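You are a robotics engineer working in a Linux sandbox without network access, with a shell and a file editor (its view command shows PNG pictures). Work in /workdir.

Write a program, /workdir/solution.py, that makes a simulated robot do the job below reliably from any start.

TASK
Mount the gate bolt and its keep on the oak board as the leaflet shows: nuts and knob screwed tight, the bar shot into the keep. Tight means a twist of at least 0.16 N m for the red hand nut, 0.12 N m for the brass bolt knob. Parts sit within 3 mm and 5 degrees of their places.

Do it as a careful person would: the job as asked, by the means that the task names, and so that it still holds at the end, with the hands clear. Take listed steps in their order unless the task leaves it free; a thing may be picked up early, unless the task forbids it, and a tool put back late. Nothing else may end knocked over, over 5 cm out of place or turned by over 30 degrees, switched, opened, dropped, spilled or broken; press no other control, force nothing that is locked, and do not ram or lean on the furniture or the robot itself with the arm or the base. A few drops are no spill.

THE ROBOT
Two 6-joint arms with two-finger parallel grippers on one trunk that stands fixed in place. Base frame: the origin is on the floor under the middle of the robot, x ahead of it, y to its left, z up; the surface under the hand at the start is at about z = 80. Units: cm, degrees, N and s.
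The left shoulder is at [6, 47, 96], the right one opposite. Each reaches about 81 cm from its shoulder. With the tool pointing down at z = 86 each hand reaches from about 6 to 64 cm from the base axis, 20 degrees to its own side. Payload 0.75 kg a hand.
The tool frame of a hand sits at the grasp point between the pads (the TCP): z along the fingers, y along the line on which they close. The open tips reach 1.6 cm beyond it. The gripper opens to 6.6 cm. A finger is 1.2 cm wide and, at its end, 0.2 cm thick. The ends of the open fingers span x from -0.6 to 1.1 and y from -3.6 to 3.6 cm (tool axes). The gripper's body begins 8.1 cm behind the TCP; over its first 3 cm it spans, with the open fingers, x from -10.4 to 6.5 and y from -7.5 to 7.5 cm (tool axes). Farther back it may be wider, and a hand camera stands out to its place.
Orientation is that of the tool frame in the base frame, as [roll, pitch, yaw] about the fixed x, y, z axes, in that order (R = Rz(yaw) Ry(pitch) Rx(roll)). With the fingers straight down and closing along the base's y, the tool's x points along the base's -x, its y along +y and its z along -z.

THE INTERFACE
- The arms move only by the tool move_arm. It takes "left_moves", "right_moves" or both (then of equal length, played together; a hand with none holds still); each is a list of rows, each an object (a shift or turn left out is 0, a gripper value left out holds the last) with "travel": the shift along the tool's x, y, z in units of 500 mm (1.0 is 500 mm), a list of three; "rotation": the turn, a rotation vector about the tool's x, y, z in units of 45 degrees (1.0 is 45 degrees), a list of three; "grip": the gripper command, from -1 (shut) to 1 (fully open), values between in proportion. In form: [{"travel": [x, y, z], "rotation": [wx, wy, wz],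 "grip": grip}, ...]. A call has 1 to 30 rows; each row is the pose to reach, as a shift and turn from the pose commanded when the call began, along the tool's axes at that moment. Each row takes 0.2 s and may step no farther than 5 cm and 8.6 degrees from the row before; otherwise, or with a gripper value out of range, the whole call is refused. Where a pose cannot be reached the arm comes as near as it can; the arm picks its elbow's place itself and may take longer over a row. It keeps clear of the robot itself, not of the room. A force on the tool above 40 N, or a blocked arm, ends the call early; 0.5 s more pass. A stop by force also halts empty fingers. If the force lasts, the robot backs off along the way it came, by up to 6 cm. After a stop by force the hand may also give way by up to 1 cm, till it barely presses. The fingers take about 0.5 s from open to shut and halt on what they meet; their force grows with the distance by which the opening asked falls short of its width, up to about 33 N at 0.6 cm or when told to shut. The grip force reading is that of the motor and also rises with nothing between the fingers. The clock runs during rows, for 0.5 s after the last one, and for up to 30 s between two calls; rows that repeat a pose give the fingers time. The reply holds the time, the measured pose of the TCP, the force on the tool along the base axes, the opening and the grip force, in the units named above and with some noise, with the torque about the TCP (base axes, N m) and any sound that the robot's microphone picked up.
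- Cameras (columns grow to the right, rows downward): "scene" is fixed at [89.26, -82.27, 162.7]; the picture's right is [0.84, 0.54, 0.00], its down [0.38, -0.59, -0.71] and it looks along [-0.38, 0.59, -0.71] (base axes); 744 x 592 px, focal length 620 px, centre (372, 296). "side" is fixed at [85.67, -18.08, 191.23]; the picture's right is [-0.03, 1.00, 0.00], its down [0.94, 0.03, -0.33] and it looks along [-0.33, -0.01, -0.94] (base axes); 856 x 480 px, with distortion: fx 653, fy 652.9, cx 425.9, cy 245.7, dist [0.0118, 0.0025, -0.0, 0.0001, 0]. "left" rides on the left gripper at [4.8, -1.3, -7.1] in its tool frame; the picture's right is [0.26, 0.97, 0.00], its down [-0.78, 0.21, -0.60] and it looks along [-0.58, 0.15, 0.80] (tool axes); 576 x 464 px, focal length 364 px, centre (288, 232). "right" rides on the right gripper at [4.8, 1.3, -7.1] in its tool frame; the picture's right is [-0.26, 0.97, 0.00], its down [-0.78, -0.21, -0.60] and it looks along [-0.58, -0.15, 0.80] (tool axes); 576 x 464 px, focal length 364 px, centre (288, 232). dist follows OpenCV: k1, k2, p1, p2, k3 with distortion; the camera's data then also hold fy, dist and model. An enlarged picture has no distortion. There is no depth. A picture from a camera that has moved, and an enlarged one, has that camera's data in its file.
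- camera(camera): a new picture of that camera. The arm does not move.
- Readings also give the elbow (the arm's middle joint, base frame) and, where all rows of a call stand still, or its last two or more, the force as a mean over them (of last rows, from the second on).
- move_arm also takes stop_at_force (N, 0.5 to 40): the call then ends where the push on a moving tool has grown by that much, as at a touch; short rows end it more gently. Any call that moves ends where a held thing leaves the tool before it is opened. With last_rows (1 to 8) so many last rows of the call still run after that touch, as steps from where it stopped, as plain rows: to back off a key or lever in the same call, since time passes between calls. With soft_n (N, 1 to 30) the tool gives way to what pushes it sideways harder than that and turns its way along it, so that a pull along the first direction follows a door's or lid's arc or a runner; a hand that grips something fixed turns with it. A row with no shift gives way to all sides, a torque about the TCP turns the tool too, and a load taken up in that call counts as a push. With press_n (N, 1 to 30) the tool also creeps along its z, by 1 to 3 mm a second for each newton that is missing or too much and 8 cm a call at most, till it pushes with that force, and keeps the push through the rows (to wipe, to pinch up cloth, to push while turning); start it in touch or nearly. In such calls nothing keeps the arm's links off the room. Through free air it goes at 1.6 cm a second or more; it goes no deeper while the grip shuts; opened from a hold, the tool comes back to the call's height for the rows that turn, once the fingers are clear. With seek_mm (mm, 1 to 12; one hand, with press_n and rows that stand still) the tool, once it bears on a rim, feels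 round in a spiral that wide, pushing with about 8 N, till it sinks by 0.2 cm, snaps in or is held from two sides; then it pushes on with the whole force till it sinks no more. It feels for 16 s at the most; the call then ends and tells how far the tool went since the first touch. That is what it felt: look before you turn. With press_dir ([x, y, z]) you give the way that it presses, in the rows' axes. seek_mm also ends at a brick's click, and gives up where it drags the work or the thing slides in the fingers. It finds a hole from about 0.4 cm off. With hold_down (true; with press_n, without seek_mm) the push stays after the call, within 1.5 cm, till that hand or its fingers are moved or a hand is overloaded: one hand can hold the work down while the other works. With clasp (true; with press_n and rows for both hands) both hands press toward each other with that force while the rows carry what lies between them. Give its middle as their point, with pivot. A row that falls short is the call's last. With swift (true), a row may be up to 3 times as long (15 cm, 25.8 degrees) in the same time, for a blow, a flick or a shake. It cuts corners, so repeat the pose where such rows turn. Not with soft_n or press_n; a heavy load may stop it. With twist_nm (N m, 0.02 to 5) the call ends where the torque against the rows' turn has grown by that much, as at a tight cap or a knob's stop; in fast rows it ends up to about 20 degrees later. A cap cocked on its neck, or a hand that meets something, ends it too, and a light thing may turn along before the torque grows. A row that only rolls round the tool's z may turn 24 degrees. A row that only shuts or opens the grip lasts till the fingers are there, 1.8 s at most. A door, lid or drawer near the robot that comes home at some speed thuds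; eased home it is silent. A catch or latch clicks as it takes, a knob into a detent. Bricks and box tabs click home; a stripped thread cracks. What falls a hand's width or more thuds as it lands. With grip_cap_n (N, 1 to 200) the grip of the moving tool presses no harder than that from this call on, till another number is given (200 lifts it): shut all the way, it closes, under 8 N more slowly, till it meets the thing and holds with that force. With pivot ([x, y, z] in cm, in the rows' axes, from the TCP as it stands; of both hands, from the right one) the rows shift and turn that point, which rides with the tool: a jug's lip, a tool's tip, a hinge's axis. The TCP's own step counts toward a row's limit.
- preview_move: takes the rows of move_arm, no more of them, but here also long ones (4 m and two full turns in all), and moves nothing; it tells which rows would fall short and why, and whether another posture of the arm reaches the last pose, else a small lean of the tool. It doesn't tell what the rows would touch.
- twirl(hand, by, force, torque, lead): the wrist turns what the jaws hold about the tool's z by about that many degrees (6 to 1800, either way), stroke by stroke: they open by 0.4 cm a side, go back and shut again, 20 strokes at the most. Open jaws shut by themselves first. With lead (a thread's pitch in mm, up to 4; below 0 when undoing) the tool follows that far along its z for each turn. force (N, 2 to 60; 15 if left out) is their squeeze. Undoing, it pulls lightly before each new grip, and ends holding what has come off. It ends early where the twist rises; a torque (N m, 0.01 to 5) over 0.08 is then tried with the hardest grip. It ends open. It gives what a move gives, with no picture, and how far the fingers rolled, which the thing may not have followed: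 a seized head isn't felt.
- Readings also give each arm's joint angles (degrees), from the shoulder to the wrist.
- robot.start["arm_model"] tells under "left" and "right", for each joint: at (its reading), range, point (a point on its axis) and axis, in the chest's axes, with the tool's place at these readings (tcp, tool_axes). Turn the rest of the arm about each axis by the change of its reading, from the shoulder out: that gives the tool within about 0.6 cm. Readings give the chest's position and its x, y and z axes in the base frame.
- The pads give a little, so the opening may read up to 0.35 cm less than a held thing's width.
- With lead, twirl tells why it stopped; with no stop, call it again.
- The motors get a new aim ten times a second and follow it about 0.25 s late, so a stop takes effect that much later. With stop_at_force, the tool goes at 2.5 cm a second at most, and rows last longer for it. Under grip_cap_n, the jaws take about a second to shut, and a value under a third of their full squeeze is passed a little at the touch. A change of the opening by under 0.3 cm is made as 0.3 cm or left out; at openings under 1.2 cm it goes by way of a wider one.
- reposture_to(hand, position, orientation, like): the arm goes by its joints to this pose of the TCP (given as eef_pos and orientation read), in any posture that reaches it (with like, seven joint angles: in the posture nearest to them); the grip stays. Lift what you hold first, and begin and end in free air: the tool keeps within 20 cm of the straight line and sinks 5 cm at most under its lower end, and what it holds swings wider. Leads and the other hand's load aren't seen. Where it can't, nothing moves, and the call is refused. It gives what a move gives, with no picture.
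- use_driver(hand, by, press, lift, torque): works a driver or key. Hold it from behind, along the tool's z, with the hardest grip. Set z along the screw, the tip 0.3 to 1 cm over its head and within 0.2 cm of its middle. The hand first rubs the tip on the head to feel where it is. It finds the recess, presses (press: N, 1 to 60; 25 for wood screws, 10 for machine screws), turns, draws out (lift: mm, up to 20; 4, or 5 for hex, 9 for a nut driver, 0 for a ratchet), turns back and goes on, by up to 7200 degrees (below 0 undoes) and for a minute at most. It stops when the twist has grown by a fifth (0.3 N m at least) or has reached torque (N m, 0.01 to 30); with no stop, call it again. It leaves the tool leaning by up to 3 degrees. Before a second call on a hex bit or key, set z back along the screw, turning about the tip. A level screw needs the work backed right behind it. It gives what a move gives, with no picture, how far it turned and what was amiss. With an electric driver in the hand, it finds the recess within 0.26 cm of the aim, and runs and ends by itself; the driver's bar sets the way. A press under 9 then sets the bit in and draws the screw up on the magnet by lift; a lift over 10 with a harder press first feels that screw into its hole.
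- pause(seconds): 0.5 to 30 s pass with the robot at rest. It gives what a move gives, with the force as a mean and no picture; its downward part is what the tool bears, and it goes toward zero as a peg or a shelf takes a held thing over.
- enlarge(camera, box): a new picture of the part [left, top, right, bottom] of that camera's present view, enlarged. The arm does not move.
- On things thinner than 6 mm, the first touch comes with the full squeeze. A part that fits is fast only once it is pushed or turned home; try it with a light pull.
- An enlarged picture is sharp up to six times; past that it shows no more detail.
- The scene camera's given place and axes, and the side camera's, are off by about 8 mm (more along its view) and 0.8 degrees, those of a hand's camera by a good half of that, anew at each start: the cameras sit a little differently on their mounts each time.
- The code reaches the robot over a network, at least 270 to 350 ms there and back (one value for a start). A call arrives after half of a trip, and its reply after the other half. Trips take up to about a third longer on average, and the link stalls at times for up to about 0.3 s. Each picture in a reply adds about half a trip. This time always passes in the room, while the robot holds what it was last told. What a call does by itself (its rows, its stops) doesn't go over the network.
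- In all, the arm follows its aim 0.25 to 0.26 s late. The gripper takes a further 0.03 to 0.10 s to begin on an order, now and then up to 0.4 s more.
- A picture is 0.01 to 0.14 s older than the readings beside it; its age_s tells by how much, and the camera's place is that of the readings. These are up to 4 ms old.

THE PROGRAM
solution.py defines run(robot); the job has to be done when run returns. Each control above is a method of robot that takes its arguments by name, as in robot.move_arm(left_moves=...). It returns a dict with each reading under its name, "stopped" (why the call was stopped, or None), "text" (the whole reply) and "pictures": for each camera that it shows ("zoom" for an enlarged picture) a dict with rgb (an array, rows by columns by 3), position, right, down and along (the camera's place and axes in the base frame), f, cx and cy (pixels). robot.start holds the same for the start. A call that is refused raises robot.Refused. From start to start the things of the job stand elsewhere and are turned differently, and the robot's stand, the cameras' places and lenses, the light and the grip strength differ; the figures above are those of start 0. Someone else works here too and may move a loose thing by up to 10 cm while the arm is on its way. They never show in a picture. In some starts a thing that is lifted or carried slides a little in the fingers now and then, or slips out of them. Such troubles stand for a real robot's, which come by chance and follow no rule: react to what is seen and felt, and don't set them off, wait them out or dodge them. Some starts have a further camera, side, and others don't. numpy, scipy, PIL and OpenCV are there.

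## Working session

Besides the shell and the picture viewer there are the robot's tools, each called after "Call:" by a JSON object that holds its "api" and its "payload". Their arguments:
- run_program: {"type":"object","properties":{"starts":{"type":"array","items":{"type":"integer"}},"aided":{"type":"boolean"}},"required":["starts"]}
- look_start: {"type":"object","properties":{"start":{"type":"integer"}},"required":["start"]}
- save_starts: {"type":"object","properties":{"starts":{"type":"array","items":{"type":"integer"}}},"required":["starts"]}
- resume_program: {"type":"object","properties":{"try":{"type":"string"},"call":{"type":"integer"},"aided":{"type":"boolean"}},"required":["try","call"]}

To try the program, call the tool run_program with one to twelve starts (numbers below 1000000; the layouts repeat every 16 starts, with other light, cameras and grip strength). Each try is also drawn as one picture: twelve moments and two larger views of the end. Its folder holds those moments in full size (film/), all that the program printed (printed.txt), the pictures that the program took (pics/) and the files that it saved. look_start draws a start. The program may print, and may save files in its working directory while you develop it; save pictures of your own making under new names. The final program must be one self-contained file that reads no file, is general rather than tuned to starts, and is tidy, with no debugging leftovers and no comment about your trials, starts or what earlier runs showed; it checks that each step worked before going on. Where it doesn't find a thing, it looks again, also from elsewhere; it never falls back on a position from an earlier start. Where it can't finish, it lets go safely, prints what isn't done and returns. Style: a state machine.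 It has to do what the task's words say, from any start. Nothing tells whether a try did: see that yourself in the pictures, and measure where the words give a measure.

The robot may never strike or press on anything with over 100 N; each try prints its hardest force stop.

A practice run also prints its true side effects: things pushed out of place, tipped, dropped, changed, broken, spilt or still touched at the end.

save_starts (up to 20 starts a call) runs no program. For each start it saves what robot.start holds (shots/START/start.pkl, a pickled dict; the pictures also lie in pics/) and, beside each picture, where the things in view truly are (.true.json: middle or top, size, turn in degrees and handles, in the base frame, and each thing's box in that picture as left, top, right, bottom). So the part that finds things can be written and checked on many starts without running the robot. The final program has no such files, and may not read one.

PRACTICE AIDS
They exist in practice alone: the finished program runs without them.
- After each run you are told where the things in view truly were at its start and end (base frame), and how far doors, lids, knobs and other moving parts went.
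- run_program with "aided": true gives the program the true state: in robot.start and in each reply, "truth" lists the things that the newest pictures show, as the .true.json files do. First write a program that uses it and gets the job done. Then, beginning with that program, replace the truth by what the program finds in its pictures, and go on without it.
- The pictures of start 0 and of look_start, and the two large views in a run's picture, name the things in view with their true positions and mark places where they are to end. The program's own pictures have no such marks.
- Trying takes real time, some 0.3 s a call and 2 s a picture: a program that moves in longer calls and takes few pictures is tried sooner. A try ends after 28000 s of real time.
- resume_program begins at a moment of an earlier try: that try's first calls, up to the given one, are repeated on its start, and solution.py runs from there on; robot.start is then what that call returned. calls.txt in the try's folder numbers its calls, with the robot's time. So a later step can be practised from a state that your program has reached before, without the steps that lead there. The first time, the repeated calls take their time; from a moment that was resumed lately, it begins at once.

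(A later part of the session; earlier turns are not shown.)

```bash
cd /workdir; ls runs | tail -15; wc -l dev/src/*.py
```

```text
042_start82
042_start84
042_start88
042_start89
043_start79
044_start100
044_start104
044_start108
044_start80
044_start83
044_start86
044_start87
044_start90
044_start93
044_start94
   152 dev/src/10_geo.py
   352 dev/src/20_shape.py
   286 dev/src/30_arm.py
    90 dev/src/40_calib.py
   389 dev/src/50_find.py
   364 dev/src/60_plan.py
   313 dev/src/70_hands.py
   586 dev/src/80_job.py
  2532 total
```

```bash
cd /workdir; cat dev/src/80_job.py
```

```text
# ---------------------------------------------------------------- the job

class State(Enum):
    CALIBRATE = auto()
    SURVEY = auto()
    REVIEW = auto()
    PLAN = auto()
    PICK = auto()
    RELAY = auto()
    HAND_OVER = auto()
    SEAT = auto()
    CHECK = auto()
    SCREW = auto()
    RESTORE = auto()
    TIGHTEN = auto()
    INSERT = auto()
    SHOOT = auto()
    INSPECT = auto()
    SLIDE = auto()
    RECOVER = auto()
    GIVE_UP = auto()
    DONE = auto()


def around(xy, radius, heights):
    return np.array([[xy[0] + x, xy[1] + y, z] for x in (-radius, radius) for y in (-radius, radius) for z in heights])


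class Job:
    """Each state is a method of the same name that returns the next state."""

    SETBACKS = 7  # allowed for each step
    RUNNING_GRIP = 22.0

    def __init__(self, robot):
        self.bench = Bench()
        self.hands = Hands(robot, self.bench)
        self.state, self.todo, self.step = State.CALIBRATE, list(STEPS), STEPS[0]
        self.arm = self.choice = None
        self.doubted = None  # the present part at a pose on the oak board where it may have been left
        self.surveys = self.setbacks = self.plans = self.strokes = self.inspections = 0

    @property
    def troubles(self):
        return Setback, self.hands.robot.Refused, np.linalg.LinAlgError

    def advance(self):
        try:
            self.state = getattr(self, self.state.name.lower())()
        except self.troubles as setback:
            print(f"{self.step.name}, {self.state.name.lower()}: {setback}")
            self.setbacks += 1
            self.state = State.RECOVER if self.setbacks <= self.SETBACKS else State.GIVE_UP

    def planner(self, step=None):
        return Planner(self.bench, self.hands.arms, step or self.step)

    def finish_step(self):
        print(f"{self.step.name}: done")
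        self.todo.remove(self.step)
        self.setbacks = self.plans = self.strokes = 0
        self.doubted = None
        return State.PLAN

    def doubt(self, why):
        """The present part no longer counts as mounted, until a look from elsewhere shows that it is."""
        self.doubted = self.bench.mounted.pop(self.step.name)
        raise Setback(f"the {self.step.kind.name} {why}")

    def marks(self):
        """Points on the oak board that show where the present part has to go."""
        kind, place = self.step.kind, self.step.place
        if kind is BAR:
            guide = around((REAR_GUIDE + 0.5, 0), 1.0, (SHEET, GUIDE_TOP))
            return np.vstack([guide, around((REAR_GUIDE + 1, 0), 3, [0])])
        if kind is KNOB:
            return around(self.bench.mounted["bar"].T[:2, 3], 0.6, [BAR_Z + 0.65])
        studs = {PLATE: STUDS[:2], KEEP: [STUDS[2], (KEEP_X, 2)], NUT: [place[:2, 3]]}[kind]
        return np.vstack([around(xy, 0.35, (SHEET, STUD_TOP)) for xy in studs])

    def calibrate(self):
        return self.survey(calibrate=True)

    def survey(self, calibrate=False):
        calibrate = calibrate or any(arm.mount is arm.given_mount for arm in self.hands.arms)
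        self.surveys += 1
        views, matches = self.hands.look_round(self.surveys - 1, calibrate)
        if matches < 40:
            raise Setback("too little of the table is seen to check the arms against")
        missed = self.bench.survey(views, [step.kind for step in self.todo if step.name not in self.bench.mounted])
        if OAK in missed:
            raise Setback("the oak board is not found")
        return State.REVIEW if self.doubted and self.step.name not in self.bench.mounted else State.PLAN

    def review(self):
        """Looks closely whether the present part is on the oak board after all."""
        step, bench, part = self.step, self.bench, self.doubted
        self.hands.hover(self.arm, part.corners, 90 * (self.setbacks % 3 - 1))
        if not self.is_in_place(part):
            return State.PLAN
        bench.mounted[step.name], self.doubted = part, None
        bench.loose = [thing for thing in bench.loose if thing.kind is not step.kind
                       or thing.kind is NUT and np.linalg.norm(thing.middle - bench.on_oak(step.name).middle) > 2]
        return self.finish_step() if step.kind in (PLATE, KEEP) else State.PLAN

    def plan(self):
        if not self.todo:
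            return State.INSPECT
        self.step, self.plans = self.todo[0], self.plans + 1
        if self.plans > 12:
            self.plans = 0
            raise Setback("no headway")
        if self.step.name in self.bench.mounted:
            return State.SHOOT if self.step.kind is BAR else State.SCREW
        things = [thing for thing in self.bench.loose if thing.kind is self.step.kind]
        self.choice = self.planner().fetch(things)
        if not self.choice:
            raise Setback(f"the {self.step.kind.name} is {'out of reach' if things else 'not found'}")
        self.arm = self.choice.arm
        return State.PICK

    def pick(self):
        arm, pick, thing, kind = self.arm, self.choice, self.choice.thing, self.step.kind
        self.hands.park(self.hands.other(arm))
        self.hands.travel(arm, thing.T @ pick.T @ shift(0, 0, -HOVER))
        view, planned = arm.look(thing.corners, 2.5), thing.T @ pick.T
        ground = shift(*thing.middle[:2], max(TABLE, thing.corners[:, 2].min() - 0.4))
        T, share = recognise(kind, [thing.T] + [ground @ rest for rest in kind.rests if kind is NUT], view)
        if share < 0.85 * kind.sure:
            self.bench.refuted.append(thing)
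            raise Setback(f"the {kind.name} is not where it was")
        thing.T = self.bench.rested(kind, alike(kind, T, thing.T), view)
        if kind is BAR and hole_depth(thing.T, [view]) < UNSEEN:
            thing.T = hole_up(thing.T, [view])
        change = difference(thing.T @ pick.T @ shift(PAD), planned @ shift(PAD))
        if np.linalg.norm(change[:3]) > 1.2 or np.linalg.norm(change[3:]) > 7:
            return State.PLAN
        arm.jaws(pick.grip.opening)
        self.hands.grasp(arm, thing, pick, view, lying=True)
        self.bench.loose.remove(thing)
        arm.slide_to(shift(0, 0, HOVER / 2) @ arm.T, 0.8)
        self.hands.sight_held(arm)
        self.doubted = None
        if pick.spot is not None:
            return State.RELAY
        return State.HAND_OVER if pick.grip.use == GIVE else State.INSERT if kind is BAR else State.SEAT

    def relay(self):
        self.hands.set_down(self.arm, self.choice.spot)
        return State.PLAN

    def offer(self, giver, taker):
        """Holds the part out to the other hand, which looks at it; returns it, the way to take it and the picture."""
        kind = self.step.kind
        _, meeting = self.planner().meeting(giver, inv(giver.held.T), giver.grip.opening)
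        if not meeting:
            raise Setback("the hands cannot meet")
        place, take = meeting
        self.hands.park(taker)
        self.hands.travel(giver, place @ inv(giver.held.T))
        self.hands.sight_held(giver)
        thing = Thing(kind, giver.load)
        self.hands.travel(taker, thing.T @ take.T @ shift(0, 0, -HOVER))
        view = taker.look(thing.corners, 2.0)
        T, share = recognise(as_offered(kind), [thing.T], view)
        if share < 0.7 * kind.sure:
            raise Setback(f"the {kind.name} is not seen in the other hand")
        thing.T = alike(kind, T, thing.T)
        return thing, take, view

    def hand_over(self):
        giver, taker, kind = self.arm, self.hands.other(self.arm), self.step.kind
        faces = [giver.held.T @ turn(roll * X) for roll in ((0, 180, 90, -90) if kind is BAR else (0,))]
        for giver.held.T in [T for T in faces if kind is not BAR or T[2, 2] > -0.5]:
            thing, take, view = self.offer(giver, taker)
            if kind is not BAR or hole_depth(thing.T, [view]) >= UNSEEN:
                break
        else:
            raise Setback("the bar's hole is not seen")
        taker.jaws(take.grip.opening)
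        self.hands.grasp(taker, thing, take, view, lying=False)
        self.hands.let_go(giver, 1.8, HOVER)
        self.hands.park(giver)
        self.hands.sight_held(taker)
        self.arm = taker
        return State.INSERT if kind is BAR else State.SEAT

    def place_of(self, step):
        """Where a part belongs on the oak board, as the parts under it really lie."""
        return shift(*self.bench.mounted["bar"].T[:2, 3], step.place[2, 3]) if step.kind is KNOB else step.place

    def arc(self, arm, grip=None):
        first, last = self.planner().arc(arm, grip or SCREWING[self.step.kind])
        if first - last < 30:
            raise Setback("there is no room to turn the hand")
        return first, last

    def first_stroke(self, arm):
        """The spin at which the held part meets its place, and by how much it is then screwed."""
        G = inv(arm.held.T)
        if not self.step.thread:
            return self.planner().mounting(arm, G, arm.grip.opening)[1], 0
        if angle(G[:3, 2], -Z) > 22:
            raise Setback(f"the {self.step.kind.name} has tipped in the fingers")
        first, last = self.arc(arm, replace(arm.grip, T=G))
        stroke = min(first - last - 8, 360 if angle(G[:3, 2], -Z) < 4 else 110)
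        return turn((first + last + stroke) / 2 * Z), stroke

    def seat(self):
        arm, step, bench, hands = self.arm, self.step, self.bench, self.hands
        depth = step.entry - step.thread if step.thread else 0.5
        for aside in (0 * X, 0 * X, 0.15 * X, -0.15 * X, 0.15 * Y, -0.15 * Y):
            spin, stroke = self.first_stroke(arm)
            T = bench.oak.T @ self.place_of(step) @ spin @ inv(arm.held.T)
            hands.travel(arm, hands.vantage(arm, T, apply(bench.oak.T, self.marks())))
            views = hands.sight_oak(arm, self.marks())
            if step.kind is KNOB:
                bench.refit("bar", views, (0.3, 0.05, 0.01, 0.01, 0.01, 0.2), CLOSE_SPANS[1:])
            hands.sight_marks(views, self.marks())
            arm.slide_to(bench.oak.T @ self.place_of(step) @ shift(0, 0, step.entry + 0.8) @ spin @ inv(arm.held.T))
            hands.sight_held(arm)
            hands.sight_marks(hands.glance(arm, self.marks()), self.marks())
            goal = bench.oak.T @ self.place_of(step) @ shift(aside) @ spin
            self.doubted = Thing(step.kind, self.place_of(step) @ shift(0, 0, max(0, step.thread - PITCH)))
            past = hands.lower(arm, goal, step.entry, depth)
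            if self.start_thread(goal, past - depth, stroke) if stroke else past > 0.2 and hands.is_down(arm, goal):
                break
            arm.slide_to(shift(0, 0, goal[2, 3] + step.entry + 1 - arm.load[2, 3]) @ arm.T, 0.5, learn=False)
        else:
            raise Setback(f"the {step.kind.name} does not go on")
        if step.thread:
            bench.mounted[step.name], self.doubted, arm.held = self.doubted, None, None
            if angle(arm.T[:3, 2], -Z) > 4:
                hands.let_go(arm)
            return State.SCREW
        if step.kind is PLATE:
            self.make_room(arm)
        hands.let_go(arm, 1.0)
        return State.CHECK

    def start_thread(self, goal, deeper, stroke):
        """Turns the held part if it stands where its thread begins, or that much deeper; true if the thread took."""
        arm, T = self.arm, self.arm.load
        if not -0.3 < deeper < 0.4 or np.linalg.norm((T - goal)[:2, 3]) > 0.4 or angle(T[:3, 2], Z) > 9:
            return False
        self.hands.wind(arm, pose(swing(T[:3, 2], Z) @ T[:3, :3], T[:3, 3]), stroke, 2.5)
        return self.hands.is_fast(arm, self.marks())

    def is_in_place(self, part):
        """Whether the hand's camera shows the present part as it is meant to be on the oak board."""
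        step, bench, kind = self.step, self.bench, self.step.kind
        found = bench.mounted[step.name] = Thing(kind, part.T)
        sigma = (0.1, 0.1, 0.3, 0.5, 0.5, 0.01) if step.thread else (0.3, 0.3, 0.5, 3, 3, 2)
        try:
            views = self.hands.sight_oak(self.arm, part.corners, step.name)
            self.hands.sight_marks(views, self.marks(), step.name)
            share = bench.refit(step.name, views, sigma, CLOSE_SPANS)
        finally:
            del bench.mounted[step.name]
        if kind not in (PLATE, KEEP):
            part.T = found.T if share > 0.5 else part.T
            return share > 0.5
        off = difference(found.T, part.T)
        return share > 0.42 and np.linalg.norm(off[:3]) < 0.45 and np.linalg.norm(off[3:]) < 5

    def check(self):
        """Looks whether the plate or the keep lies flat on its studs."""
        part = Thing(self.step.kind, self.step.place)
        if not self.is_in_place(part):
            raise Setback(f"the {part.kind.name} does not seem to lie in its place")
        self.bench.mounted[self.step.name] = part
        return self.finish_step()

    def make_room(self, arm):
        """Draws the oak board a little away from the leaflet if a hand could hardly turn the keep's nut there."""
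        oak, was = self.bench.oak, self.bench.oak.T
        for distance in (0, 1.5, 2.0, 2.5):
            oak.T = was @ shift(-distance, 0, 0)
            first, last = self.planner(STEPS[4]).arc(self.hands.arms[0], SCREWING[NUT])
            if first - last >= 150:
                break
        if distance:
            self.bench.home = oak.T[:3, 3]
            arm.slide_to(shift(oak.T[:3, 3] - was[:3, 3]) @ arm.T, 0.3, learn=False)

    def regrip(self, spin, force):
        """Takes hold of the part that is being screwed, at that spin of the hand; returns the part's pose."""
        arm, step, bench, hands, grip = self.arm, self.step, self.bench, self.hands, SCREWING[self.step.kind]
        part = bench.mounted[step.name]

        def place():
            return bench.oak.T @ shift(part.T[:3, 3]) @ turn(spin * Z)

        far = np.linalg.norm(arm.miss(place() @ grip.T, PAD)[:3]) > 1.5
        arm.held = None
        arm.jaws(grip.opening)
        arm.realign()
        if far:
            hands.travel(arm, place() @ grip.T @ shift(0, 0, -3))
        else:
            arm.roll(arm.joints_for(place() @ grip.T)[5] - arm.q[5])
        views = hands.sight_oak(arm, part.corners, step.name)
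        if bench.refit(step.name, views, (0.1, 0.1, 0.3, 0.5, 0.5, 0.01), CLOSE_SPANS[1:]) < 0.8 * step.kind.sure:
            self.doubt("is not seen on its thread")
        if step.kind is KNOB:
            bench.mounted["bar"].T = shift(part.T[0, 3], 0, BAR_Z)
        if not far and np.linalg.norm(arm.miss(place() @ grip.T, PAD)[:2]) > 1.0:
            hands.back_off(arm, 4.0)
            return self.regrip(spin, force)
        try:
            hands.close_in(arm, place() @ grip.T, grip, force)
        except Setback:
            self.doubt("is not felt on its thread")
        return place()

    def screw(self):
        step = self.step
        if self.arm.opening:
            arcs = [(self.planner().arc(arm, SCREWING[step.kind]), arm) for arm in self.hands.arms]
            self.arm = max(arcs, key=lambda found: found[0][0] - found[0][1] + 60 * (found[1] is self.arm))[1]
            self.hands.park(self.hands.other(self.arm))
        first, last = self.arc(self.arm)
        T = self.regrip(first, self.RUNNING_GRIP)
        self.strokes += (first - last) / 360
        if self.strokes > step.thread / PITCH + 5:
            self.strokes = 0
            raise Setback(f"the {step.kind.name} does not get tight")
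        tight = self.hands.wind(self.arm, T, first - last - 5, 1.5)
        part = self.bench.mounted[step.name]
        part.T = shift(0, 0, 0 if tight else -PITCH * (first - last) / 360) @ part.T
        if not tight:
            return State.SCREW
        self.hands.let_go(self.arm)
        return State.RESTORE if step.kind is NUT and np.linalg.norm(self.bench.way_home()) > 1.8 else State.TIGHTEN

    def restore(self):
        """Draws the oak board back to its place by the nut, since screwing makes it creep."""
        arm, oak = self.arm, self.bench.oak
        self.regrip(np.mean(self.arc(arm)), 200)
        start, way = arm.T, self.bench.way_home()
        arm.slide_to(arm.within_reach(shift(way) @ start, 4.0), 0.3, learn=False)
        arm.slide_to(shift(-0.15 * unit(way)) @ arm.T, 0.3, learn=False)  # so that the arm does not spring on
        oak.T = shift((arm.T - start)[:3, 3] * [1, 1, 0]) @ oak.T
        self.hands.let_go(arm)
        return State.TIGHTEN

    def tighten(self):
        step, arm = self.step, self.arm
        first, last = self.arc(arm)
        T, turned = self.regrip(first, 200), 0
        while arm.twist < step.torque:
            turned += 2.5 if arm.twist > 0.06 else 5
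            if turned > min(45, first - last):
                return State.SCREW
            arm.follow([arm.joints_for(T @ shift(0, 0, -0.1) @ turn(-turned * Z) @ SCREWING[step.kind].T)], False, 4.0)
        height = self.bench.mounted[step.name].T[2, 3] - step.place[2, 3]
        self.hands.let_go(arm)
        if height > 0.75 * step.thread and self.setbacks < 3:
            raise Setback(f"the {step.kind.name} is tight but stands {height:.1f} cm too high")
        self.bench.mounted[step.name].T = self.place_of(step)
        return self.finish_step()

    def channel(self, x):
        """The bar's pose in the guides with its middle at x on the oak board. Once through the rear guide its
        nose is kept down on the plate, where it cannot miss the next one's height."""
        through = ramp(x, GATES[0] + 2, GATES[1] - 2)
        nose = self.bench.on_oak("bolt plate").T @ shift(x + 8.5 - PLATE_X, 0, BAR_Z + 0.08 * (1 - through))
        return nose @ turn(0.8 * through * Y) @ shift(-8.5, 0, 0)

    def bar_x(self, arm):
        return (inv(self.bench.oak.T) @ arm.load)[0, 3]

    def feed(self, arm, gate):
        """Takes the held bar's nose into a guide; if it pushes the board along instead, it is aimed otherwise."""
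        nose = apply(arm.held.T, 8.5 * X)
        first = gate == GATES[0]
        aims = [shift(aside) for aside in (0 * Y, 0 * Y, 0.25 * Z, 0.25 * Y, -0.25 * Y, -0.25 * Z)] if first else [
            turn(tilt) for tilt in (0 * Y, 0.8 * Y, 0.5 * Y + 1.6 * Z, 0.5 * Y - 1.6 * Z)]
        for aim in aims:
            arm.slide_to(self.channel(gate - 0.6) @ aim @ inv(arm.held.T), 0.5, learn=first)
            self.hands.watch_bar(arm)
            T, along = self.channel(gate - 0.3) @ aim @ inv(arm.held.T), self.bench.oak.T[:3, 0]
            arm.settle(T, nose, along, 0.06 if first else 0.12, 0.25)
            T = shift(1.4 * along) @ T
            arm.slide_to(T, 0.2, learn=False)
            short = arm.miss(T, PAD)[:3] @ along
            if short > 0.2:
                arm.slide_to(shift(min(short, 0.8) * along) @ T, 0.2, learn=False)
            self.hands.watch_bar(arm)
            if self.bar_x(arm) > gate + 0.7:
                return
        arm.slide_to(self.channel(gate - 1.5) @ inv(arm.held.T), 0.5)
        raise Setback("the bar does not go into the guide")

    def glide(self, arm, end):
        """Slides the held bar along its guides; false if it takes the board with it instead."""
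        for x in np.linspace(self.bar_x(arm), end, 2 + int(max(0, end - self.bar_x(arm)) / 2.5))[1:]:
            arm.slide_to(self.channel(x) @ inv(arm.held.T), 0.4, learn=False)
            self.hands.watch_bar(arm)
            if self.bar_x(arm) < x - 1:
                return False
        return True

    def push(self, arm):
        """Slides the held bar on as far as the hand can go with it."""
        self.hands.align_scene(arm)
        end = self.planner().farthest(arm, inv(arm.held.T), arm.grip.width, self.bar_x(arm))
        for gate in GATES[GATES + 0.7 > self.bar_x(arm)]:
            if end < gate + 1.1:
                end = min(end, gate - 0.5)
                break
            if self.bar_x(arm) < gate - 3.5 and not self.glide(arm, gate - 2.5):
                return
            self.feed(arm, gate)
        self.glide(arm, end)

    def insert(self):
        arm, bench, hands = self.arm, self.bench, self.hands
        arm.held.T = alike(BAR, arm.held.T, inv(arm.grip.T))
        T = self.channel(BAR_BALANCED - 1) @ inv(arm.held.T)
        hands.travel(arm, hands.vantage(arm, T, apply(bench.oak.T, self.marks()), (4.5, 6)))
        hands.sight_oak(arm, self.marks())
        arm.slide_to(arm.within_reach(shift(0, 0, 3.5) @ self.channel(BAR_START - 0.8) @ inv(arm.held.T)))
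        hands.sight_held(arm)
        arm.slide_to(self.channel(BAR_START - 0.8) @ inv(arm.held.T), 0.8)
        hands.sight_held(arm)
        try:
            self.push(arm)
            if self.bar_x(arm) < BAR_HELD:
                raise Setback("the hand cannot take the bar far enough")
        except Setback:
            self.withdraw(arm)
            raise
        bench.mounted["bar"] = Thing(BAR, bar_at_rest(self.bar_x(arm)))
        hands.let_go(arm)
        return State.SHOOT

    def withdraw(self, arm):
        """Draws the bar back out of the guide. Unless it is seen to come out, it counts as being in there."""
        bench, x = self.bench, self.bar_x(arm)
        bench.mounted["bar"] = Thing(BAR, bar_at_rest(x))
        if arm.width > 0.5:
            arm.slide_to(shift(min(0, BAR_START - 1 - x) * bench.oak.T[:3, 0]) @ arm.T, 0.4)
            self.hands.sight_oak(arm, self.marks(), "bar")
        if self.bar_x(arm) < GATES[0]:
            del bench.mounted["bar"]

    def refit_bar(self, views):
        """Measures where the bar lies in the guides; returns how far along the oak board its middle is."""
        bar, sigma = self.bench.mounted["bar"], (0.5, 0.1, 0.1, 0.1, 2, 1)
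        if bar.T[0, 3] > GATES[1] + 0.7:
            bar.T, sigma = shift(bar.T[0, 3], 0, BAR_Z), (0.5, 0.05, 0.01, 0.01, 0.01, 0.3)
        if self.bench.refit("bar", views, sigma, (0.8,) + CLOSE_SPANS) < 0.8 * BAR.sure:
            self.doubt("is not seen in the guides")
        return bar.T[0, 3]

    def sight_bar(self, arm):
        points = apply(self.bench.mounted["bar"].T, [[-8.5, 0, 0], [1, 0, 0]])
        return self.refit_bar(self.hands.sight_oak(arm, points, "bar"))

    def shoot(self):
        bench, hands, bar = self.bench, self.hands, self.bench.mounted["bar"]
        self.strokes += 1
        if self.strokes > 7:
            self.strokes = 0
            raise Setback("the bar does not go home")
        x = bar.T[0, 3]
        pick = self.planner().pushing(BAR_ENDS, x) if x < GATES[2] - 1.7 else None
        pick = pick or self.planner().pushing(BAR_NUDGES, x)
        if not pick:
            raise Setback("the bar's end is out of reach")
        arm, grip = pick.arm, pick.grip
        self.arm = arm
        hands.park(hands.other(arm))
        arm.jaws(arm.WIDEST)
        hands.travel(arm, bench.on_oak("bar").T @ grip.T @ shift(0, 0, -3.5))
        if self.sight_bar(arm) < BAR_X - 0.5:
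            T = bench.on_oak("bar").T
            arm.jaws(grip.opening)
            if grip.width:
                hands.close_in(arm, T @ grip.T, grip)
                T = flat(T, bench.oak.T @ shift(0, 0, BAR_Z)) if bar.T[0, 3] > REAR_GUIDE else T
                arm.held, arm.grip = Thing(BAR, gripped(BAR, inv(arm.T) @ T)), grip
                self.push(arm)
                bar.T = bar_at_rest(self.bar_x(arm))
                hands.let_go(arm)
            else:
                P = placed(grip.T, hand_balls(0.0, arm.sign, FINE))
                slack = -8.5 - P[np.abs(P[:, 2]) < 0.55, 0].max()
                arm.slide_to(T @ shift(slack - 0.5, 0, 0) @ grip.T, 0.8)
                arm.settle(T @ shift(slack - 0.4, 0, 0) @ grip.T, PAD, T[:3, 0], 0.08)
                way = min(BAR_X + 0.1, max(bar.T[0, 3], GATES[2]) + 1.8) - bar.T[0, 3]
                arm.slide_to(T @ shift(slack + way, 0, 0) @ grip.T, 0.25)
                bar.T = shift((inv(bench.oak.T) @ arm.T @ inv(grip.T))[0, 3] - slack, 0, BAR_Z)
                arm.slide_to(shift(-0.5 * T[:3, 0]) @ arm.T)
                arm.jaws(arm.WIDEST)
                hands.back_off(arm, 3.5)
            self.sight_bar(arm)
        return self.finish_step() if bar.T[0, 3] > BAR_X - 0.55 else State.SHOOT

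    def inspect(self):
        """Looks the finished work over, and goes back to what is not in its place."""
        arm, bench, hands = self.arm, self.bench, self.hands
        self.inspections += 1
        points = np.vstack([thing.corners for thing in bench.mounted.values()])
        hands.hover(arm, points)
        views = hands.sight_oak(arm, points, "bar")
        hands.sight_marks(views, points, "bar")
        for step in (step for step in STEPS if step.kind is not BAR):
            if bench.refit(step.name, views, (0.2, 0.1, 0.03, 0.3, 0.3, 0.5), CLOSE_SPANS) < 0.8 * step.kind.sure:
                print(f"{step.name}: not plainly seen in the last look")
        off = bench.mounted["knob"].T[0, 3] - BAR_X
        bench.mounted["bar"].T = shift(BAR_X + off, 0, BAR_Z)
        if abs(off) > 0.1 and self.inspections < 5:
            return State.SLIDE
        if abs(off) > 0.3:
            print(f"not done: the bar is {abs(off):.1f} cm from its place")
        for arm in hands.arms:
            hands.park(arm)
        return State.DONE

    def slide(self):
        """Moves the bar to its place by its knob."""
        arm, bench = self.arm, self.bench
        off = bench.mounted["bar"].T[0, 3] - BAR_X
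        self.regrip(np.mean(self.arc(arm)), self.RUNNING_GRIP)
        goal = shift(-off * bench.oak.T[:3, 0]) @ arm.T
        arm.slide_to(goal, 0.2, learn=False)
        arm.settle(goal, PAD, within=0.06)
        for name in ("bar", "knob"):
            bench.mounted[name].T = shift(-off, 0, 0) @ bench.mounted[name].T
        self.hands.let_go(arm)
        return State.INSPECT

    def carries(self, arm):
        """Whether the hand holds a part that is surely free of the oak board."""
        if not arm.held or arm.width < 0.5 or self.step.name in self.bench.mounted:
            return False
        threading = self.step.thread and self.doubted
        return not threading or np.linalg.norm((self.bench.oak.T @ self.doubted.T - arm.load)[:3, 3]) > 0.45

    def free_hands(self):
        """Gets both hands clear of the work, and sets down what they hold."""
        for arm in self.hands.arms:
            if not self.carries(arm):
                self.hands.let_go(arm, 1.0 * (arm.opening < 0.1), 4.0 * (arm.T[2, 3] < TABLE + 20))
        for arm in self.hands.arms:
            if arm.held:
                self.hands.park(self.hands.other(arm))
                arm.slide_to(shift(0, 0, 2) @ arm.T)
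                self.hands.set_down(arm, self.spare_spot(arm))
                self.doubted = None

    def spare_spot(self, arm):
        """Where the held part can be laid down: as it lay before, or else with the hand pointing down."""
        taken, grip = self.choice.thing, replace(arm.grip, T=inv(arm.held.T))
        hand = taken.T @ self.choice.T
        if grip.use == MOUNT:  # the knob cannot stand on its tip
            hand = shift(taken.middle) @ DOWN @ turn(-40 * (taken.kind is KNOB) * Y)
        thing = Thing(taken.kind, hand @ arm.held.T)
        thing.T = shift(0, 0, taken.corners[:, 2].min() - thing.corners[:, 2].min()) @ thing.T
        pick = self.planner().relay(thing, [Pick(arm, thing, np.eye(4), grip)], self.hands.room(arm), False)[1]
        return pick.spot if pick else thing.T

    def recover(self):
        self.free_hands()
        self.todo = [step for step in STEPS if step in self.todo or step.name not in self.bench.mounted]
        return State.SURVEY

    def give_up(self):
        try:
            self.free_hands()
            for arm in self.hands.arms:
                self.hands.park(arm)
        except self.troubles as setback:
            print(f"could not clear the hands: {setback}")
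        print("not done:", ", ".join(step.name for step in self.todo) or "the last look over the work")
        return State.DONE


def run(robot):
    job = Job(robot)
    while job.state is not State.DONE:
        job.advance()
```

```bash
cd /workdir; cat dev/src/70_hands.py
```

```text
# ---------------------------------------------------------------- handling

# Where each hand looks from: x, y to its own side, z, yaw to its own side, lean.
OUTLOOKS = [(17, 24, 112, 0, 0), (18, 4, 111, -10, 0), (31, 2, 107, -20, 0), (30, 12, 107, 55, 0), (40, 8, 105, 0, 12),
            (42, 22, 110, 0, 8), (30, 18, 111, 0, 0), (40, 35, 110, 0, 8), (26, 36, 112, 20, 0)]


class Hands:
    """Both arms at work over the bench."""

    def __init__(self, robot, bench):
        self.robot, self.bench, self.arms = robot, bench, [Arm(robot, side) for side in ("right", "left")]
        self.scene = View(robot.start["pictures"]["scene"])

    def other(self, arm):
        return self.arms[1 - self.arms.index(arm)]

    def room(self, arm, but=None, clutter=()):
        other = self.other(arm)
        held = Thing(other.held.kind, other.load).boxes if other.held else []
        return Room([*self.bench.boxes(but), *held, *clutter], other.bulk(other.q, other.width))

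    def travel(self, arm, T):
        """Swings the arm to a pose, rising on the way as far as it takes to clear all things."""
        arm.realign()
        room, t = self.room(arm, clutter=self.bench.clutter()), np.linspace(0, 1, 25)[:, None]
        line = arm.q + t * (arm.joints_for(T) - arm.q)
        hump = np.sin(np.pi / 2 * np.minimum(1, 4 * np.minimum(t, 1 - t))) * [0, -1, 0, 0, 1, 0]
        P = arm.held.corners if arm.held else PAD[None]
        load = np.vstack([np.c_[P.mean(0) + k * (P - P.mean(0)), np.zeros(len(P))] for k in (1, 0.6, 0.2)])
        way = t[:, 0] * (np.linalg.norm(T[:3, 3] - arm.T[:3, 3]) + np.ptp(line[:, 5]) / 8)
        routes = []
        for rise in (0, 3, 6, 10, 15, 22):
            route = np.clip(line + rise * hump, arm.chain.low + 0.5, arm.chain.high - 0.5)
            gaps = np.array([room.gaps(np.vstack([arm.bulk(q, arm.width), placed(arm.chain.forward(q), load)])).min()
                             for q in route])
            needed = np.minimum(2.5, np.minimum(gaps[0] + 0.3 * way, gaps[-1] + 0.3 * way[::-1]) - 0.3)
            routes.append(((needed - gaps).max(), route))
            if routes[-1][0] <= 0:
                break
        path = arm.paced(min(routes, key=lambda r: r[0])[1], 2.4 if arm.held else 3.2)
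        arm.follow(path + path[-1:])

    def park(self, arm):
        T = pointing_down((15, 30 * arm.sign, 113))
        if np.linalg.norm(arm.miss(T)) > 8:
            self.travel(arm, T)

    def look_round(self, variation, calibrate=False):
        """Pictures of the whole bench from both hands; each variation looks from other places."""
        views, k = [], variation % 4
        for arm in self.arms:
            self.park(arm)
        for arm in self.arms:
            if arm.opening < arm.WIDEST:
                arm.jaws(arm.WIDEST)
            for i, (x, y, z, yaw, lean) in enumerate(OUTLOOKS[:9 if arm.sign > 0 or variation else 7]):
                y, z, yaw = y + (0, 3, 1, 5)[k], z - (0, 1, 4, 2)[k], yaw + (0, 20, -20, 40)[k]
                self.travel(arm, pose(rot(-lean * Y), (x, y * arm.sign, z)) @ pointing_down((0, 0, 0), yaw * arm.sign))
                if calibrate and i >= 2 and arm.mount is arm.given_mount:
                    measure_mount(arm)
                views.append(arm.look())
            self.park(arm)
        for view in views:
            view.arm.mask_fingers(view)
        return views, min(measure_joints(self.arms, views))

    def cover_load(self, arm, view):
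        for part in arm.held.boxes if arm.held else []:
            signs = ROD_CORNERS if arm.held.kind in ROUND else BOX_CORNERS
            view.cover(corners([part], view.T @ inv(arm.mount), signs), 0.008 * view.f)
        return view

    def vantage(self, arm, T, points, heights=(3, 5)):
        """A pose near T from which the camera sees these points past the fingers and what they hold."""
        room, lens, options = self.room(arm), arm.lens, []
        across = unit(T[:3, 1] * [1, 1, 0])
        for x, y, z in itertools.product((0, -2.5, 2.5, 5), (0, -4, 4, -7, 7), heights):
            A = shift(x * np.cross(across, -Z) + y * across + z * Z) @ T
            lens.T, lens.width = A @ arm.mount, arm.width
            arm.mask_fingers(lens)
            hidden = 1 - self.cover_load(arm, lens).shows(points).mean()
            options.append((10 * hidden + 0.3 * np.linalg.norm([x, y, z]), A))
        cost, A = cheapest([cost for cost, _ in options], lambda i: (
            options[i][0] + 0.3 * strain(arm, options[i][1], arm.width, room, 0.0), options[i][1]))
        return A if np.isfinite(cost) else arm.within_reach(shift(0, 0, heights[0]) @ T, 4.0)

    def hover(self, arm, points, yaw=0):
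        """Takes the open hand to where it sees these points on the oak board from above, at about that yaw."""
        points, room = apply(self.bench.oak.T, points), self.room(arm)
        poses = {aside: pointing_down((*points.mean(0)[:2], self.bench.oak.T[2, 3] + 6), yaw + aside)
                 for aside in range(-180, 180, 30)}
        T = poses[min(poses, key=lambda aside: strain(arm, poses[aside], arm.WIDEST, room) + abs(aside) / 60)]
        self.park(self.other(arm))
        arm.jaws(arm.WIDEST)
        self.travel(arm, self.vantage(arm, T, points, (3, 6)))

    def glance(self, arm, points):
        """The hand's whole view, and an enlarged one of these points on the oak board."""
        return [self.cover_load(arm, view) for view in (arm.look(), arm.look(apply(self.bench.oak.T, points), 1.5))]

    def sight_oak(self, arm, points, but=None):
        """Measures the oak board's pose, most exactly near these points on it; returns the pictures.
        Its height and its level are changed only as far as the pictures plainly show them."""
        oak, views = self.bench.oak, self.glance(arm, points)
        sights, frame = [(self.bench.assembly(but), view) for view in views], shift(np.mean(points, 0))
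        level = pose(swing(oak.T[:3, 2], Z) @ oak.T[:3, :3], apply(oak.T, frame[:3, 3])) @ inv(frame)
        firm, loose = (1, 1, 0.01, 0.06, 0.06, 3), (1, 1, 0.3, 0.6, 0.6, 3)
        fits = [fit(sights, oak.T, sigma, spans, level, frame)
                for sigma in (firm, loose) for spans in (CLOSE_SPANS, (1.2, 0.8) + CLOSE_SPANS)]
        T, share = surest(fits[:2] + [(T, share - 0.04) for T, share in fits[2:]])
        if share < 0.5:
            starts = [oak.T @ frame @ shift(x, y, 0) @ turn(yaw * Z) @ inv(frame)
                      for x, y in ((0, 0), (1.2, 0), (-1.2, 0), (0, 1.2), (0, -1.2)) for yaw in (0, -9, 9)]
            T, share = surest([(T, share)] + [fit(sights, start, loose, (1.2, 0.8) + CLOSE_SPANS, frame=frame)
                                              for start in starts])
        if share < 0.4:
            raise Setback("the oak board is not where it was")
        oak.T = T
        return views

    def sight_marks(self, views, marks, but=None):
        """Shifts the oak board's pose a little, until it is where the pictures show it: as a whole, and then
        what lies close to these marks."""
        oak, sigma, frame = self.bench.oak, (0.12, 0.12, 0.01, 0.01, 0.01, 0.8), shift(np.mean(marks, 0))
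        for near in (None, marks):
            sights = [(self.bench.assembly(but, near), view) for view in views]
            T, share = fit(sights, oak.T, sigma, CLOSE_SPANS[1:] + (0.07,), frame=frame)
            if share > 0.4:
                oak.T = T

    def sight_held(self, arm):
        """Measures how the part sits in the fingers."""
        held = arm.held
        if abs(arm.width - arm.grip.width + 0.12) > 0.33:
            raise Setback(f"the {arm.side} hand has no proper hold on the {held.kind.name}")
        view = arm.look(apply(arm.T, held.corners))
        view.T, frame = arm.mount, inv(held.T) @ shift(PAD)
        sigma, last = (0.4, 0.08, 0.3, 4 if arm.grip.width > 5 else 1.5, 6, 1.5), held.T
        if held.kind is BAR:  # its shiny faces show too little of their depth and their roll
            sigma, last = (0.3, 0.015, 0.03, 0.05, 0.7, 0.3), gripped(BAR, held.T)
        if held.kind in ROUND:
            sigma, last = (0.4, 0.08, 0.3, 0.6, 6, 0.6), gripped(held.kind, held.T)

        def from_slip(x=0, z=0, tilt=0):
            start = shift(PAD + [x, 0, z]) @ turn(tilt * Y) @ shift(-PAD) @ last
            T, share = fit_close(held.kind, [view], start, sigma, CLOSE_SPANS, frame)
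            if held.kind is KNOB:  # seen end on, its bare outline would fit too easily
                share = 0.5 + (share - 0.5) * min(1, edge_points(KNOB.shape, T, view)[4].sum() / 80)
            return T, share - 0.01 * bool(tilt) - 0.06 * bool(x or z)

        end_on = held.kind is KNOB and arm.grip.use == MOUNT
        T, share = surest(from_slip(tilt=tilt) for tilt in (range(-24, 25, 6) if end_on else [0]))
        if share < max(0.6, held.kind.sure):
            slips = itertools.product([0] if held.kind is BAR else (-0.6, 0, 0.6), (0, 0.5), (-28, -14, 0, 14, 28))
            T, share = surest([(T, share), *itertools.starmap(from_slip, slips)])
        if share < (0.6 if held.kind is BAR else 0.7) * held.kind.sure:
            raise Setback(f"the {held.kind.name} is not seen in the {arm.side} hand")
        held.T = T
        return view

    def overview(self, arm, shifts):
        """A picture from the fixed camera, and the oak board's pose in it, sought at these shifts from the known."""
        oak, half = self.bench.oak, self.scene.size / 8
        middle = np.clip(self.scene.project(apply(oak.T, -5 * X)), half, self.scene.size - half)
        box = [int(round(v)) for v in np.r_[middle - half, middle + half]]
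        view = View(self.robot.enlarge(camera="scene", box=box)["pictures"]["zoom"])
        view.T = self.scene.T
        arm.mask_fingers(view, own=False)
        for *middle, radius in arm.bulk(arm.q, arm.width):
            view.cover(middle + radius * ROD_CORNERS[:, :2] @ view.T[:3, :2].T)
        sights, sigma = [(self.bench.assembly("bar"), view)], (1, 1, 0.01, 0.01, 0.01, 2)
        T, share = surest(fit(sights, oak.T @ shift(*xy, 0), sigma, (1.2, 0.8) + CLOSE_SPANS[:4]) for xy in shifts)
        if share < 0.35:
            raise Setback("the fixed camera does not show the oak board")
        return view, flat(T, oak.T)

    def align_scene(self, arm):
        """Sets the fixed camera's pose so that it sees the oak board where the arm knows it to be."""
        _, T = self.overview(arm, itertools.product((0, -1.7, 1.7), repeat=2))
        self.scene.T = self.bench.oak.T @ inv(T) @ self.scene.T

    def watch_bar(self, arm):
        """Sets the oak board's pose by the bar in the hand, as the fixed camera shows the two.
        The bar's ends are mostly hidden, so along its length the arm's readings count."""
        oak, sigma = self.bench.oak, (0.01, 0.3, 0.01, 0.01, 0.01, 0.5)
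        view, seen = self.overview(arm, ((0, 0), (1.2, 0)))
        oak.T = seen
        T, share = surest(self.bench.fit_part("bar", BAR, arm.load @ shift(aside * Y), [view], sigma, CLOSE_SPANS[1:])
                          for aside in (0, -0.4, 0.4))
        if share > 0.45:
            D = inv(arm.load) @ flat(T, arm.load)
            oak.T = flat(arm.load @ inv(pose(D[:3, :3], D[1, 3] * Y)) @ inv(arm.load) @ seen, seen)
        if (inv(oak.T) @ arm.load)[0, 3] > GATES[0] + 0.9:  # the guide holds the two in line
            oak.T = oak.T @ shift(0, -apply(inv(arm.load) @ oak.T, [REAR_GUIDE + 1, 0, BAR_Z])[1], 0)
        self.scene.T = oak.T @ inv(seen) @ self.scene.T

    def close_in(self, arm, T, grip, force=200):
        """Brings the open fingers the last short way to the pose T and shuts them."""
        near = T @ shift(0, 0, -0.8)
        if np.linalg.norm(arm.miss(T, PAD)[:3]) > 1.2:
            arm.slide_to(near, 0.8)
            arm.settle(near, PAD, T[:3, 2], 0.08, 0.4)
        arm.slide_to(T, 0.4, learn=False)
        if np.linalg.norm(arm.miss(T, PAD)[:3]) > 0.12:
            arm.trim(T, PAD, T[:3, 2], 0.05)
        if np.linalg.norm(arm.miss(T, PAD)[:3]) > 0.4:
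            arm.settle(T, PAD, T[:3, 2], 0.2)
        arm.jaws(0, force)
        if abs(arm.width - grip.width + 0.12) > 0.33:
            raise Setback(f"the {arm.side} hand closed to {arm.width:.1f} cm, not on {grip.width:.1f} cm")

    def grasp(self, arm, thing, pick, view, lying):
        """Takes a part of which a first picture has been taken from behind the grip."""
        kind = thing.kind
        arm.slide_to(thing.T @ pick.T @ shift(0, 0, -2.5))
        views, sigma = [view, arm.look(thing.corners)], 0.5 * np.array((kind if lying else as_offered(kind)).sigma)
        T, share = fit_close(kind, views, thing.T, sigma, CLOSE_SPANS)
        if share < kind.sure:  # it may have shifted between the two pictures
            latest, its_share = fit_close(kind, views[1:], thing.T, sigma, CLOSE_SPANS)
            T, share = (latest, its_share) if its_share > share + 0.1 else (T, share)
        if share < 0.75 * kind.sure:
            raise Setback(f"the {kind.name} is not where it was")
        thing.T = self.bench.rested(kind, alike(kind, T, thing.T), view) if lying else alike(kind, T, thing.T)
        target = thing.T @ pick.T
        self.close_in(arm, target, pick.grip)
        arm.held, arm.grip = Thing(kind, gripped(kind, inv(arm.T) @ thing.T)), pick.grip

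    def let_go(self, arm, gap=1.4, back=4.0):
        arm.held = None
        arm.jaws(arm.width + gap)
        self.back_off(arm, back)

    def back_off(self, arm, back):
        """Draws the hand back along the fingers, as far as the arm reaches."""
        for share in (1, 0.6, 0.3):
            T = arm.T @ shift(0, 0, -back * share)
            if arm.chain.solve(T, 1.0) is not None:
                return arm.slide_to(T)

    def set_down(self, arm, spot):
        """Puts the held part down loose, feeling for the ground."""
        self.travel(arm, arm.within_reach(shift(0, 0, 3) @ spot @ inv(arm.held.T)))
        with contextlib.suppress(Setback):
            self.sight_held(arm)
        T = arm.within_reach(spot @ inv(arm.held.T))
        arm.slide_to(shift(0, 0, 0.6) @ T)
        for depth in (0.25, 0.55, 0.9):
            arm.slide_to(shift(0, 0, -depth) @ T, 0.3, learn=False)
            if arm.miss(shift(0, 0, -depth) @ T, PAD)[2] < -0.2:
                break
        self.bench.loose.append(Thing(arm.held.kind, levelled(arm.held.kind, arm.load)))
        self.let_go(arm)

    def lower(self, arm, goal, entry, depth):
        """Lowers the held part over its goal till it is that deep past the entry; returns how far past the entry
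        it is then seen. If it bears on the rim, it feels round in a spiral."""
        def at(height, aside=0j):
            return shift(aside.real, aside.imag, height) @ goal @ inv(arm.held.T)

        def sunk():
            self.sight_held(arm)
            return entry + goal[2, 3] - arm.load[2, 3]

        arm.slide_to(at(entry + 0.35), 0.8)
        arm.settle(at(entry + 0.25), arm.held.T[:3, 3], within=0.04, slack=0.12)
        arm.slide_to(at(entry - depth), 0.2, learn=False)
        arm.follow([arm.joints_for(at(entry - depth))] * 3, False, press=2.0)
        past = sunk()
        if past > 0.4 * depth or past < -0.4 or angle(arm.load[:3, 2], Z) > (8 if arm.held.kind in ROUND else 12):
            return past
        turns = np.linspace(0, 3, 27)
        spiral = min(0.28, 1.5 * depth) * np.minimum(turns / 2.5, (3 - turns) / 0.5) * np.exp(2j * np.pi * turns)
        heights = entry - past - np.interp(turns, (0, 2.5, 3), (0.05, 0.1, depth))
        arm.follow([arm.joints_for(at(*step)) for step in zip(heights, spiral)], False, press=1.5)
        return sunk()

    def sight_move(self, arm, marks, move, but=None):
        """How much of a move that the hand has just made the oak board has gone along with."""
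        oak, frame = self.bench.oak.T, shift(np.mean(marks, 0))
        sights = [(self.bench.assembly(but), view) for view in self.glance(arm, marks)]
        sigma = np.r_[0.05 + 0.2 * np.abs(move @ oak[:3, :3]), 0.3, 0.3, 0.5]
        T, _ = surest([fit(sights, shift(part * move) @ oak, sigma, CLOSE_SPANS[2:], frame=frame)
                       for part in (0, 0.35, 0.7)])
        return ((T - oak) @ frame)[:3, 3]

    def is_fast(self, arm, marks):
        """Tries the held part with a light pull. The oak board may come up with it, so the pictures have to tell."""
        self.sight_marks(self.glance(arm, marks), marks)
        rest = arm.T
        arm.slide_to(shift(0, 0, 0.9) @ rest, 0.25, learn=False)
        rise = (arm.T - rest)[:3, 3]
        fast = (rise - self.sight_move(arm, marks, rise))[2] < 0.35
        if fast:
            arm.slide_to(rest, 0.3, learn=False)
        return fast

    def is_down(self, arm, goal):
        """Presses the held part lightly onto its goal; true if it is seen to get there."""
        arm.slide_to(shift(0, 0, -0.15) @ goal @ inv(arm.held.T), 0.3, learn=False)
        self.sight_held(arm)
        return arm.load[2, 3] - goal[2, 3] < 0.6

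    def wind(self, arm, T, degrees, press):
        """Turns a gripped part, now at T, clockwise by that much, pressing on it; true if it met its seat."""
        G, angles = inv(T) @ arm.T, np.linspace(2, degrees, int(degrees / 8) + 2)
        for leg in np.array_split(angles, len(angles) // 31 + 1):
            path = [arm.joints_for(T @ shift(0, 0, -0.05 - PITCH * a / 360) @ turn(-a * Z) @ G) for a in leg]
            if arm.follow(path, False, press, twist_nm=0.07) or arm.twist > 0.13:
                return True
        return False
```

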